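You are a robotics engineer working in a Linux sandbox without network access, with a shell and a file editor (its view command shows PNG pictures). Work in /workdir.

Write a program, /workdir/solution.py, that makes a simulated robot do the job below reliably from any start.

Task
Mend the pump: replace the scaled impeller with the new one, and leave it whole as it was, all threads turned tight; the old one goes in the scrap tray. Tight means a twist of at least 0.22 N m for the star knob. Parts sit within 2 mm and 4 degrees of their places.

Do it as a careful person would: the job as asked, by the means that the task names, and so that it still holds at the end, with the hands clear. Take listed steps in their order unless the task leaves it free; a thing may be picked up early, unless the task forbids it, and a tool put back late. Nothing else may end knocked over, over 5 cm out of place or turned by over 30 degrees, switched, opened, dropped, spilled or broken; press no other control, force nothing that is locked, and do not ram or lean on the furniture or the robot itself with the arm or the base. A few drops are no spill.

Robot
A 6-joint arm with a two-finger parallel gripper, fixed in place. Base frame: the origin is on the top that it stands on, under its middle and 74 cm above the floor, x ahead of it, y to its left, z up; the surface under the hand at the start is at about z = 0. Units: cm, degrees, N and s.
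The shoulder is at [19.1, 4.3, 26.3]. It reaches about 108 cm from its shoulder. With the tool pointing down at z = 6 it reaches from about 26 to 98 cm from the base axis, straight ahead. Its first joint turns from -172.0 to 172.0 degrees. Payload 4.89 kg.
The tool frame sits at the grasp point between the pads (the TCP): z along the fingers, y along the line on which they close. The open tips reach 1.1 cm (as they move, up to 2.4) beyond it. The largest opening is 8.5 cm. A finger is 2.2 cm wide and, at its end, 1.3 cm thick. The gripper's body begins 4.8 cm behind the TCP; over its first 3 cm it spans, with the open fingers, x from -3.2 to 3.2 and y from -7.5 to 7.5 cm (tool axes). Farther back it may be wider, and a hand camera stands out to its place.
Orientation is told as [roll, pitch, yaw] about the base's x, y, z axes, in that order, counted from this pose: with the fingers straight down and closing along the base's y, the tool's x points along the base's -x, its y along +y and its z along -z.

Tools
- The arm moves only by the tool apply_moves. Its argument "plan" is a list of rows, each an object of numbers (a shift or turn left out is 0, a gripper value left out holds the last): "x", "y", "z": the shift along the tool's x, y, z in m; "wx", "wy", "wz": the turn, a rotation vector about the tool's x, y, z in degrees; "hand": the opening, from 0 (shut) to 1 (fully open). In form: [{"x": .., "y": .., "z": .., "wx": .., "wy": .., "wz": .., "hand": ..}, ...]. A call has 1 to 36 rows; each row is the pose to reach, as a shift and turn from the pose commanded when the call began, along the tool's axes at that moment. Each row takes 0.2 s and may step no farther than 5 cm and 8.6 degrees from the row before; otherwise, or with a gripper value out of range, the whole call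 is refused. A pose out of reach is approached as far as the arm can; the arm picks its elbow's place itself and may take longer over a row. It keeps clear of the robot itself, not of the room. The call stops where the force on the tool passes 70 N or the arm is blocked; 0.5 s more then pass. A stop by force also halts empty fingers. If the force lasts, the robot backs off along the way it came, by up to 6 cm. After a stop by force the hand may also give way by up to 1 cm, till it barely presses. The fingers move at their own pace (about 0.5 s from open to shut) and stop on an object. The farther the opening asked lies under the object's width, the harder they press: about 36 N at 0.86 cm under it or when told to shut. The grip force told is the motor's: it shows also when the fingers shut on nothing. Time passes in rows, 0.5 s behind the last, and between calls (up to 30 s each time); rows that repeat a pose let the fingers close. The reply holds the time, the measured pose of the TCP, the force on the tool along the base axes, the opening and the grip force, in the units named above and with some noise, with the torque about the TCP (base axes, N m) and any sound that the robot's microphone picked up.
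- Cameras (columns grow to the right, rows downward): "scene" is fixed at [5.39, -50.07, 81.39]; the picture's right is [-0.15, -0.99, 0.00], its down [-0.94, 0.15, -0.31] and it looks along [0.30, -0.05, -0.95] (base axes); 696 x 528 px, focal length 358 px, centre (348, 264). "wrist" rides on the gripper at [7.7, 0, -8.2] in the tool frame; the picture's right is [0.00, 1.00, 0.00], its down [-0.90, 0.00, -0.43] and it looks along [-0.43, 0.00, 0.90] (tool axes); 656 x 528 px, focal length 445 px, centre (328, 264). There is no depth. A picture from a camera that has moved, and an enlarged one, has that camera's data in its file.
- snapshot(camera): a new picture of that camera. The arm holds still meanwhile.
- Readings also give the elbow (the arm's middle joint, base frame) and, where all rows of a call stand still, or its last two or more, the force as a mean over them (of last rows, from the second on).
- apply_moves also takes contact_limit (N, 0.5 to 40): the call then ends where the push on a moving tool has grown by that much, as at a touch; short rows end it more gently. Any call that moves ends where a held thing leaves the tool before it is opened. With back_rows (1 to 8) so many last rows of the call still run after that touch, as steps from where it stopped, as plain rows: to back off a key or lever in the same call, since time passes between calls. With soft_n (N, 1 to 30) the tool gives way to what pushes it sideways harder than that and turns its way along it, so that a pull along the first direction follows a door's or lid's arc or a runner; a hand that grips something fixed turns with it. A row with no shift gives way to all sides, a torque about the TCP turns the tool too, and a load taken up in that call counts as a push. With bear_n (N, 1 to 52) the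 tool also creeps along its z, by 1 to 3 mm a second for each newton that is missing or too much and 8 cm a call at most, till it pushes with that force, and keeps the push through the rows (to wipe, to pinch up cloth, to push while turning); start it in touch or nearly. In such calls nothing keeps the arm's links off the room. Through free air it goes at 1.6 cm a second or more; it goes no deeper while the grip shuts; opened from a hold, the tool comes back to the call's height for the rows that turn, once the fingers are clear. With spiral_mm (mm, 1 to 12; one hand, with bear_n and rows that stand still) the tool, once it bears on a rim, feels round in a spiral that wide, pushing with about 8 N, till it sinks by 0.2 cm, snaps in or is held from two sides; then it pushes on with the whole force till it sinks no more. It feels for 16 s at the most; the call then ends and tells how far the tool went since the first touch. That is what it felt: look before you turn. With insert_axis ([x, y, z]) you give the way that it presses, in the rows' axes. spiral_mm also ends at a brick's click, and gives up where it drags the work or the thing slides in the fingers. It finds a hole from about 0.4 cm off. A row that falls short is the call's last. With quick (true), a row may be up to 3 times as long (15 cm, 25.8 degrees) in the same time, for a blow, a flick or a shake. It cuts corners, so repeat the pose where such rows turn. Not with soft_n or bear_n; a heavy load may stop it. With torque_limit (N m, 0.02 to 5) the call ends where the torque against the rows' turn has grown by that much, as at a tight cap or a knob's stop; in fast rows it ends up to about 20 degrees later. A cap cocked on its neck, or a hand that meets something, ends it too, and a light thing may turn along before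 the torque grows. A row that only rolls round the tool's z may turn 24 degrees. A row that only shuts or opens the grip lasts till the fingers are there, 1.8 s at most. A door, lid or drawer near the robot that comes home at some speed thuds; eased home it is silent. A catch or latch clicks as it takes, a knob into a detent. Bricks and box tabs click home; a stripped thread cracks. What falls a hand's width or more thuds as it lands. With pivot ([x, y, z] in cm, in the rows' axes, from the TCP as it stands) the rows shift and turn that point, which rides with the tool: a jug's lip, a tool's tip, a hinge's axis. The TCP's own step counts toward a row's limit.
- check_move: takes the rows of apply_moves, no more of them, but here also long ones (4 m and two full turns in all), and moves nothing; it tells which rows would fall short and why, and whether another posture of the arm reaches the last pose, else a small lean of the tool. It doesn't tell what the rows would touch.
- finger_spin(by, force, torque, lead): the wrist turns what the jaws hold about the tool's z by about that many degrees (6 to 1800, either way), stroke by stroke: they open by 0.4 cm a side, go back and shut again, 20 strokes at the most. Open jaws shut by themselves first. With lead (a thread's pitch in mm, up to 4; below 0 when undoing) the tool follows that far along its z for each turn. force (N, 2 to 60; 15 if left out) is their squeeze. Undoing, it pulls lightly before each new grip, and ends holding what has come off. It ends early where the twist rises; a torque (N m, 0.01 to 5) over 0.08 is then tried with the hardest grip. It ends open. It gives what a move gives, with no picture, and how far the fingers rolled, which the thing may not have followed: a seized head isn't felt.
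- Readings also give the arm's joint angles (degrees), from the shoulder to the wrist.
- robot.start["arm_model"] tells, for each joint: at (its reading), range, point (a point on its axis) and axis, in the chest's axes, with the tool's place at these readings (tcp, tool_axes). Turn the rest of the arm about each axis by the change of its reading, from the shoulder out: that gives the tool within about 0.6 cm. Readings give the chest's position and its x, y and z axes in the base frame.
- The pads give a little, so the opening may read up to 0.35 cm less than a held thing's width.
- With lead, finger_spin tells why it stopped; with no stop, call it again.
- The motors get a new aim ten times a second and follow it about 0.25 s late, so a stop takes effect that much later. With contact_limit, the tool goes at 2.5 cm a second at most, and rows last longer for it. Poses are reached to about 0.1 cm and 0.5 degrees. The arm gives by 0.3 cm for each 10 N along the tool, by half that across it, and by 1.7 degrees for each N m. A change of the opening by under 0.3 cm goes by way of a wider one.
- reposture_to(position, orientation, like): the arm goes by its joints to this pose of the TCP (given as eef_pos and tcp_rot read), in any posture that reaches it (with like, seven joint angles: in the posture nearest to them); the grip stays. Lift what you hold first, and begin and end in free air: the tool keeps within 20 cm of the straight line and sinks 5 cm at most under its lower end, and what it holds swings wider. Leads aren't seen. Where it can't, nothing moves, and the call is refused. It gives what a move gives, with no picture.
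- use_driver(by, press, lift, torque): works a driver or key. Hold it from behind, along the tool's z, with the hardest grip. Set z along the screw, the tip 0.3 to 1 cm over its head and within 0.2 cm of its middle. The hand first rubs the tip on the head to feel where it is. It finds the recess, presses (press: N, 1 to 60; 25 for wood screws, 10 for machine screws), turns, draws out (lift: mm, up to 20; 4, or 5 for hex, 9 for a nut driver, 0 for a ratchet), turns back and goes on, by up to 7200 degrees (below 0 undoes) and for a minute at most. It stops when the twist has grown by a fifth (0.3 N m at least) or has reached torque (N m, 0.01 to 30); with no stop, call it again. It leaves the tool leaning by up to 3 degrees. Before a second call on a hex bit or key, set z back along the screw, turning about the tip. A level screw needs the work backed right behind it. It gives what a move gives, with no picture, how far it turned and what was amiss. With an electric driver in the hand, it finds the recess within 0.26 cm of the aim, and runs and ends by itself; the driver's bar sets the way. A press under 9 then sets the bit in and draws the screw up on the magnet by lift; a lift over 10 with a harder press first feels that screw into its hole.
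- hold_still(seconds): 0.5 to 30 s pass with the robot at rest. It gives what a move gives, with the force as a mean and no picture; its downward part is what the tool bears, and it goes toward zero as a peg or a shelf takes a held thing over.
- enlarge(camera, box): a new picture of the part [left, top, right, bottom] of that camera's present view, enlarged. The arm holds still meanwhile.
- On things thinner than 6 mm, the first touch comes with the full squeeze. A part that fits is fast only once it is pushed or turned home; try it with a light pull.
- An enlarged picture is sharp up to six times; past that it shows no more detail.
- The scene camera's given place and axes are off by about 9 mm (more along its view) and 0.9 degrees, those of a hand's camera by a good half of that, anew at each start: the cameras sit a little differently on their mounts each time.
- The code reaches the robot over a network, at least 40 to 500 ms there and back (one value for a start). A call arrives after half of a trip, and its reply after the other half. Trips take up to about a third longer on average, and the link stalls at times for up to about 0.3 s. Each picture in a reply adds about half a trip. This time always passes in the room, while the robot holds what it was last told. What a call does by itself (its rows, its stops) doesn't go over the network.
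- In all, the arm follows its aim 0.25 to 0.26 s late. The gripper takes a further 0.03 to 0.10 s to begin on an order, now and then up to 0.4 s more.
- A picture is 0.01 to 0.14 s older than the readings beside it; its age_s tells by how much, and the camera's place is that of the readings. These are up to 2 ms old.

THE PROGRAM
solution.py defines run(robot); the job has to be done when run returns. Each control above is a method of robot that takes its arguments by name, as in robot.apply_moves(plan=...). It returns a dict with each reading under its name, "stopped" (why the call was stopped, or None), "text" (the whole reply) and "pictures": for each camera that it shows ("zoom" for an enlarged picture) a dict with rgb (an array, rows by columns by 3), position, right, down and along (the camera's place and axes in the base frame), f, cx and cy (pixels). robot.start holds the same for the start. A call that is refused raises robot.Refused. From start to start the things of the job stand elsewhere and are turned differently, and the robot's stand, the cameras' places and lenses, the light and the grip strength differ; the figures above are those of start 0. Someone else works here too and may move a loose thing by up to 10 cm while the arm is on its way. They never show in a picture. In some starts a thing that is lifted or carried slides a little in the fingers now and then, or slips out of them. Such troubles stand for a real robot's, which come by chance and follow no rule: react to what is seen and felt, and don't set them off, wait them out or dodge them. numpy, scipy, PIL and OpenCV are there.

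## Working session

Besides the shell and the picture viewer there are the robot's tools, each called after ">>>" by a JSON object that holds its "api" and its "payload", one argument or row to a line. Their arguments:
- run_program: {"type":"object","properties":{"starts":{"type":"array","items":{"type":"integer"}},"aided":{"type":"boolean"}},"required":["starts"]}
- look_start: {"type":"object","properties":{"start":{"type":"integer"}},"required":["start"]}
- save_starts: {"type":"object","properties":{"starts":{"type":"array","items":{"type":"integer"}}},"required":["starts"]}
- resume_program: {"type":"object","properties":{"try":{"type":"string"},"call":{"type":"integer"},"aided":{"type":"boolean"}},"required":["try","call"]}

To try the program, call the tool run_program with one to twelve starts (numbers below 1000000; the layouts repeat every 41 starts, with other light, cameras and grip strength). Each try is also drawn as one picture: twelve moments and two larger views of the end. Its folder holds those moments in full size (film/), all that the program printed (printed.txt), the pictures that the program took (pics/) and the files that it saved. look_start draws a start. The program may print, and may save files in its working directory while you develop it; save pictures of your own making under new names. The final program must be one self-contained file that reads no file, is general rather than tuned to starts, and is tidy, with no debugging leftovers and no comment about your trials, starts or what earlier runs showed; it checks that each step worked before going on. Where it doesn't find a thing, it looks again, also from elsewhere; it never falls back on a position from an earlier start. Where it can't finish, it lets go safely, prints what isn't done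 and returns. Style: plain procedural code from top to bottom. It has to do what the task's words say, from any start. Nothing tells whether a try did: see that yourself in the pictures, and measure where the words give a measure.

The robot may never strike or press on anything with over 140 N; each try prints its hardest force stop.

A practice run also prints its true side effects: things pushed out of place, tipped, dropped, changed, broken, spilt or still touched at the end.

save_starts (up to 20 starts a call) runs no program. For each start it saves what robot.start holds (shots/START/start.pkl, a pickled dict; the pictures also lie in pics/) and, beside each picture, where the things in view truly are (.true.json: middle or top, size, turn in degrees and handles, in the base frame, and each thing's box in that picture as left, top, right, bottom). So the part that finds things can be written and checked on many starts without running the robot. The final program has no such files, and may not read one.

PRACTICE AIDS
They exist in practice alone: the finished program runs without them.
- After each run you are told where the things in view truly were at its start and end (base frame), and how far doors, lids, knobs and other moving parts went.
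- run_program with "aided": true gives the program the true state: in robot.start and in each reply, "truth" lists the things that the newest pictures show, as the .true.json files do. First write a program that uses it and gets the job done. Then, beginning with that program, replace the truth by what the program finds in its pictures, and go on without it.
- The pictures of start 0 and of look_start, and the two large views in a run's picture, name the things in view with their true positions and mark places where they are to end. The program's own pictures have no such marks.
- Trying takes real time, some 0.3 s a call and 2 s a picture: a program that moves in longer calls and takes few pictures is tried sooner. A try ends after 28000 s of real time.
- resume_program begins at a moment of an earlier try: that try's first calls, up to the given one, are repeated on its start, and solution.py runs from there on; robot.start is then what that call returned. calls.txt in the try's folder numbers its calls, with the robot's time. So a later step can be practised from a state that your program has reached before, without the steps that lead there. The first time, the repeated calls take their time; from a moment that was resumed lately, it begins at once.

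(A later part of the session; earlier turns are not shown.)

View /tmp/m2.png

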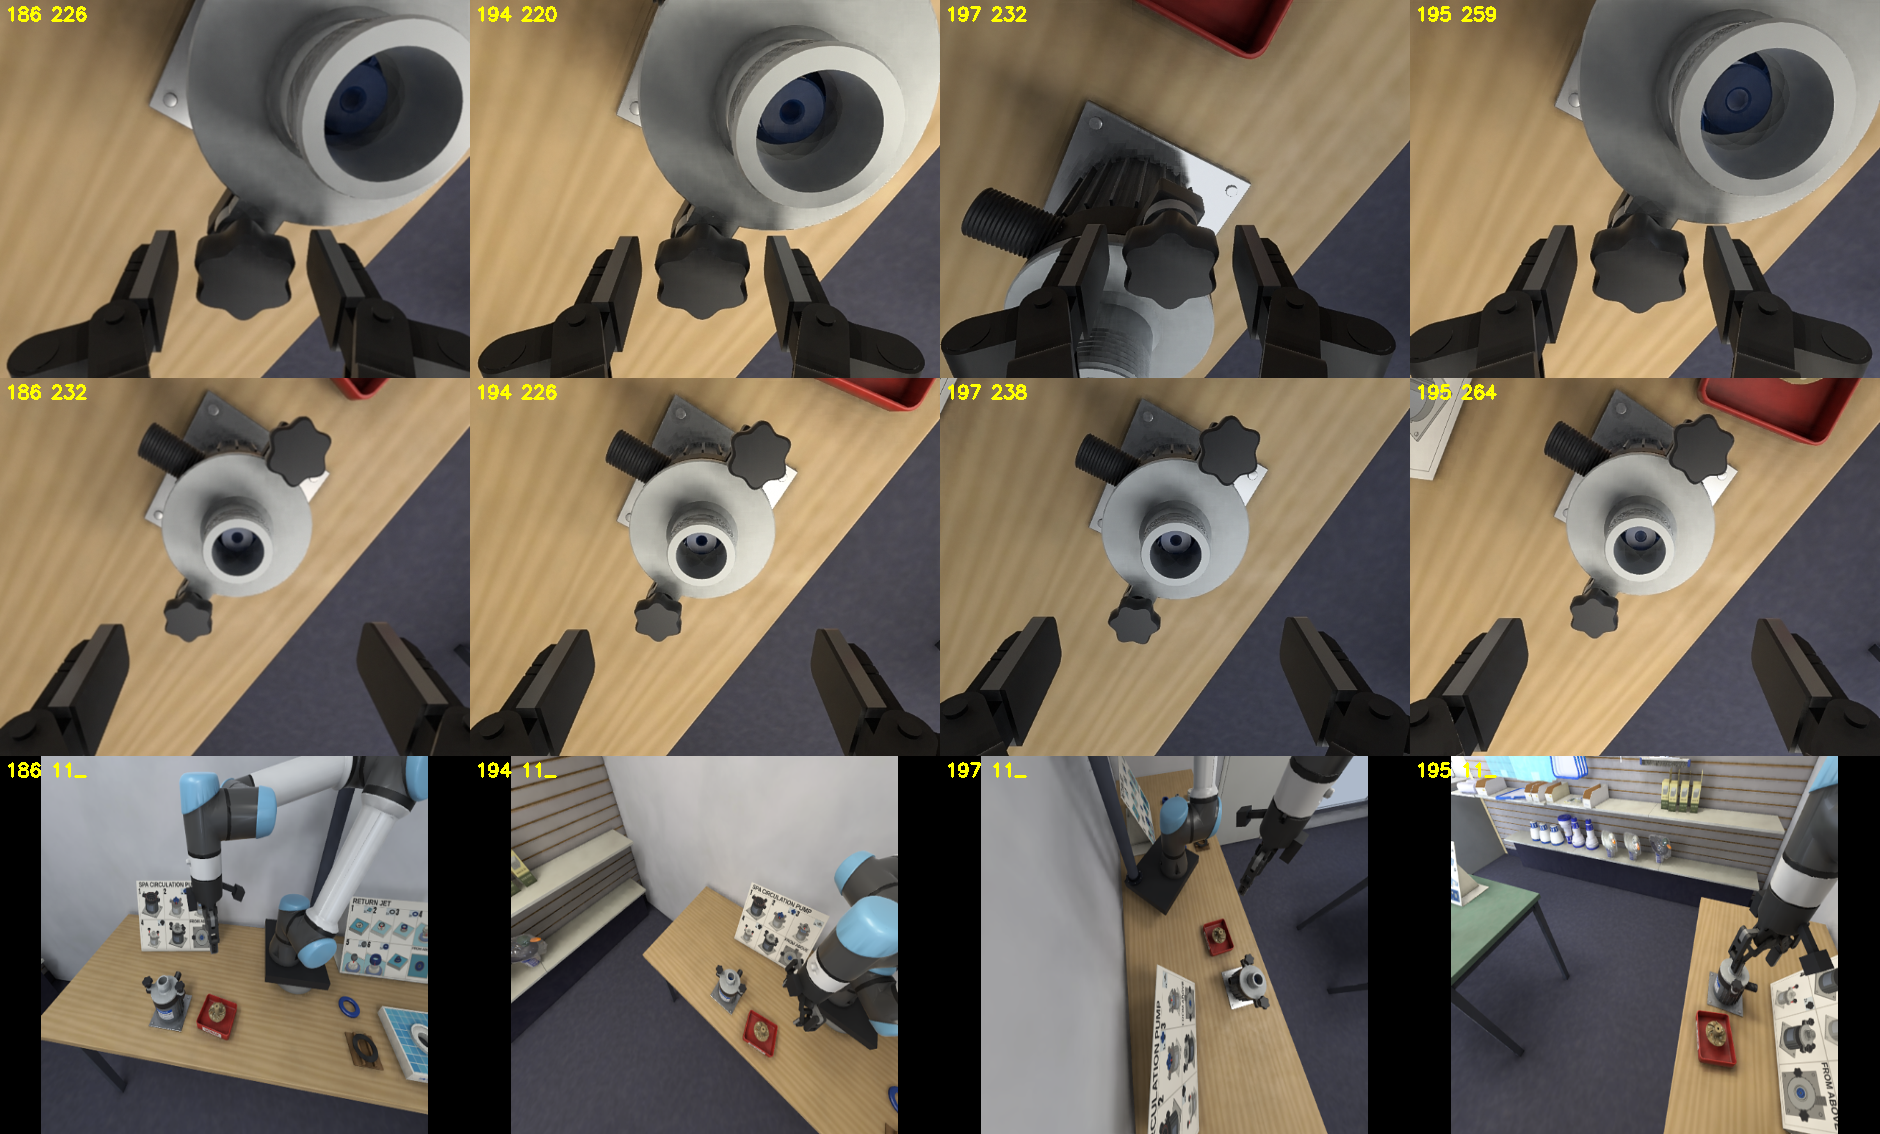

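View /tmp/m3.png

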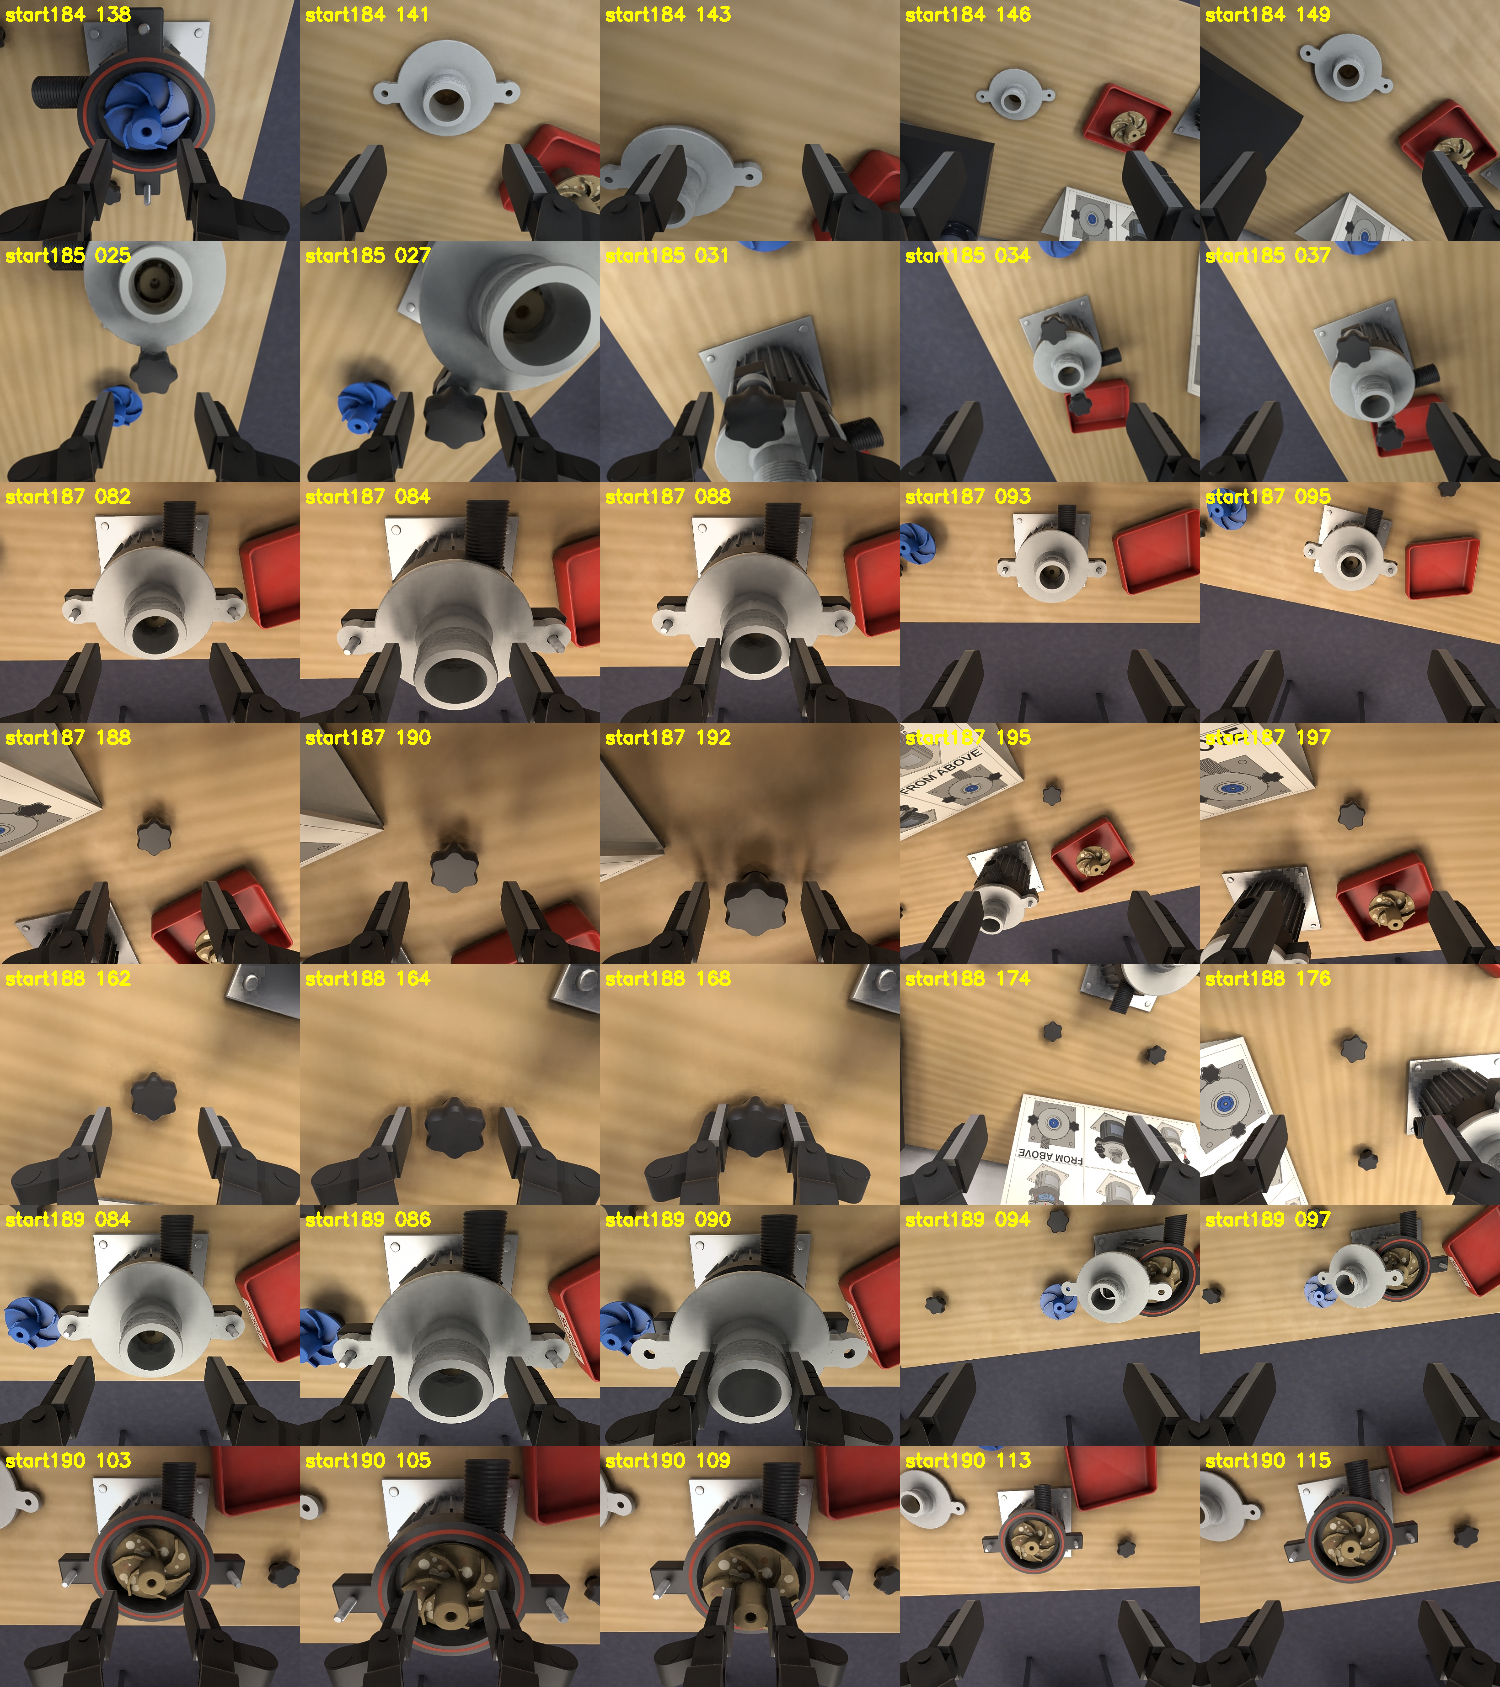

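View /tmp/m4.png

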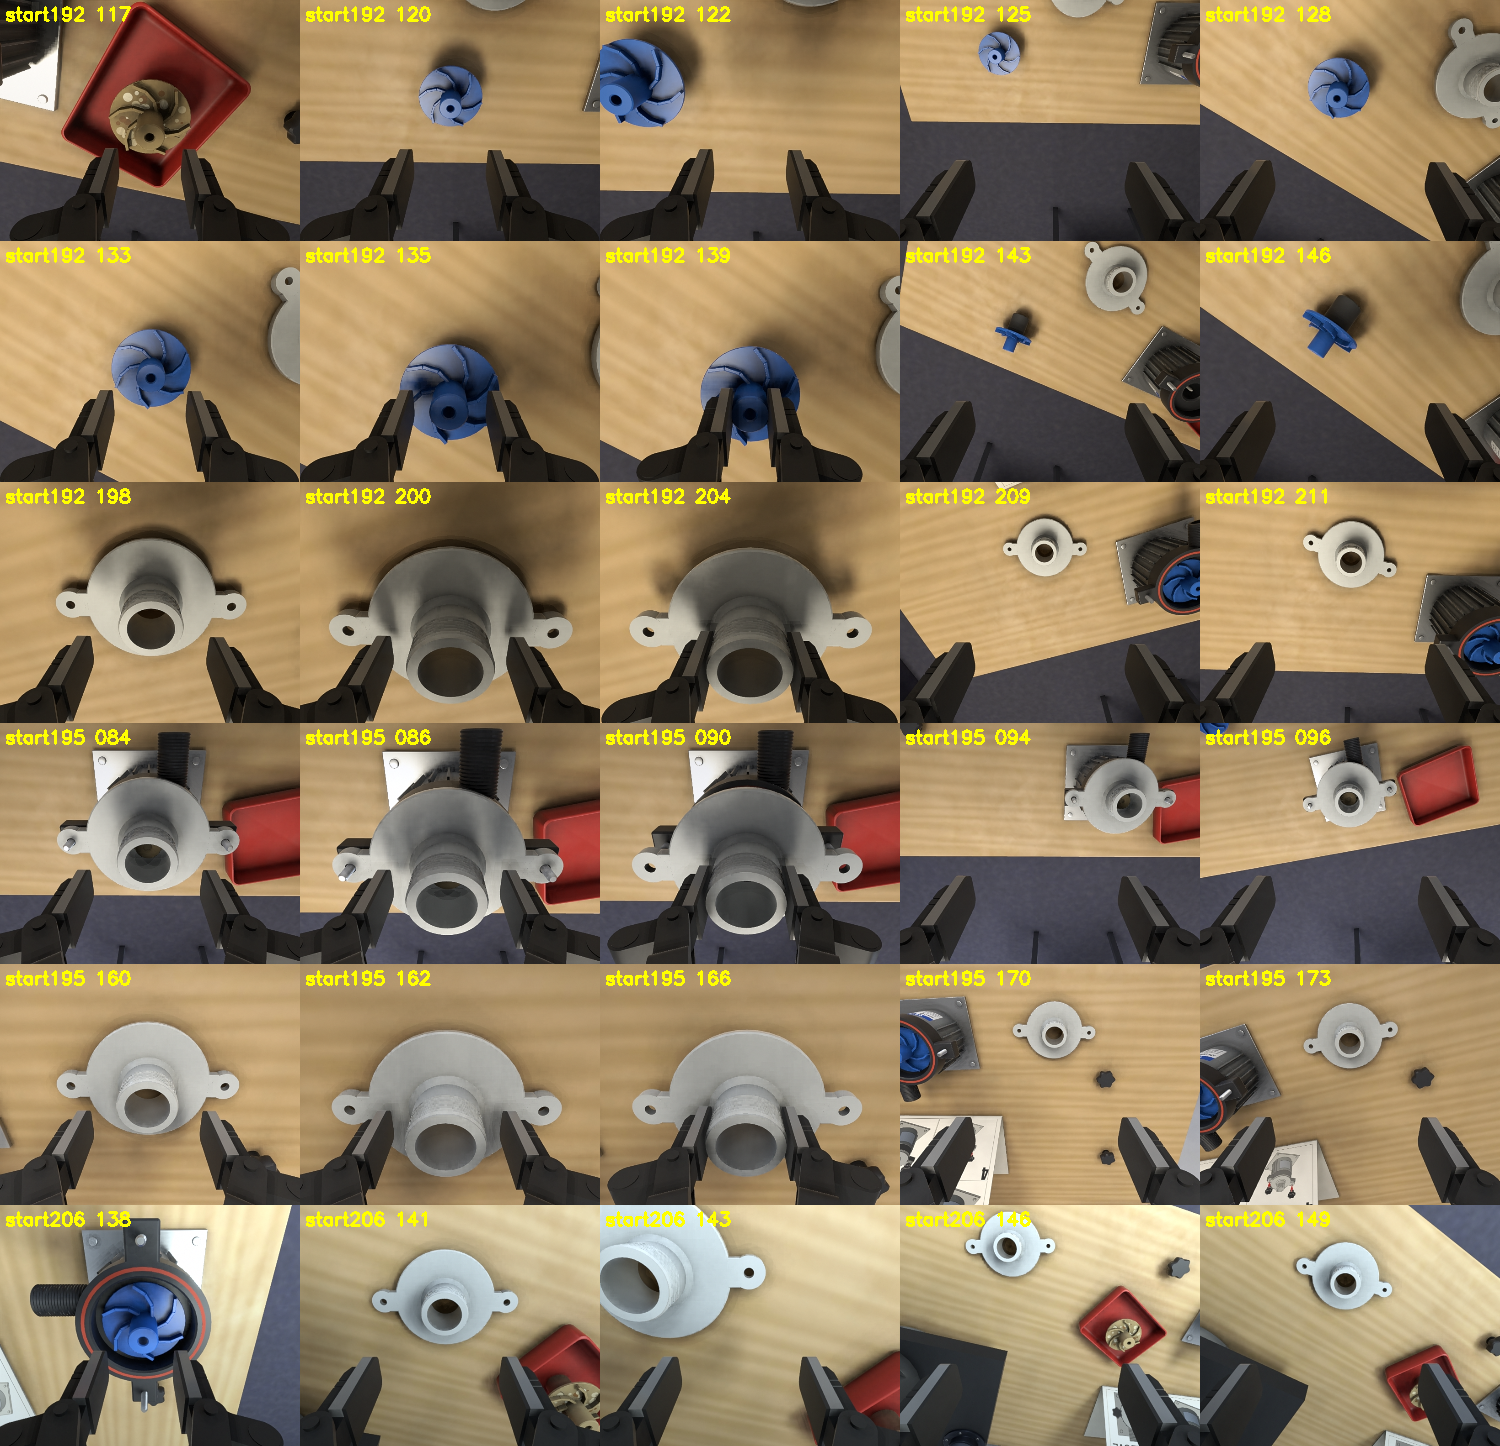

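```bash
cd /workdir; md5sum solution.py runs/031_start40/solution.py runs/032_start192/solution.py runs/033_start207/solution.py; cat runs/03[123]_*/printed.txt | sort | uniq -c
```

```text
d14117c779f32c87e82cb0da303b02b5  solution.py
d14117c779f32c87e82cb0da303b02b5  runs/031_start40/solution.py
d14117c779f32c87e82cb0da303b02b5  runs/032_start192/solution.py
d14117c779f32c87e82cb0da303b02b5  runs/033_start207/solution.py
     36 The pump is mended.
```

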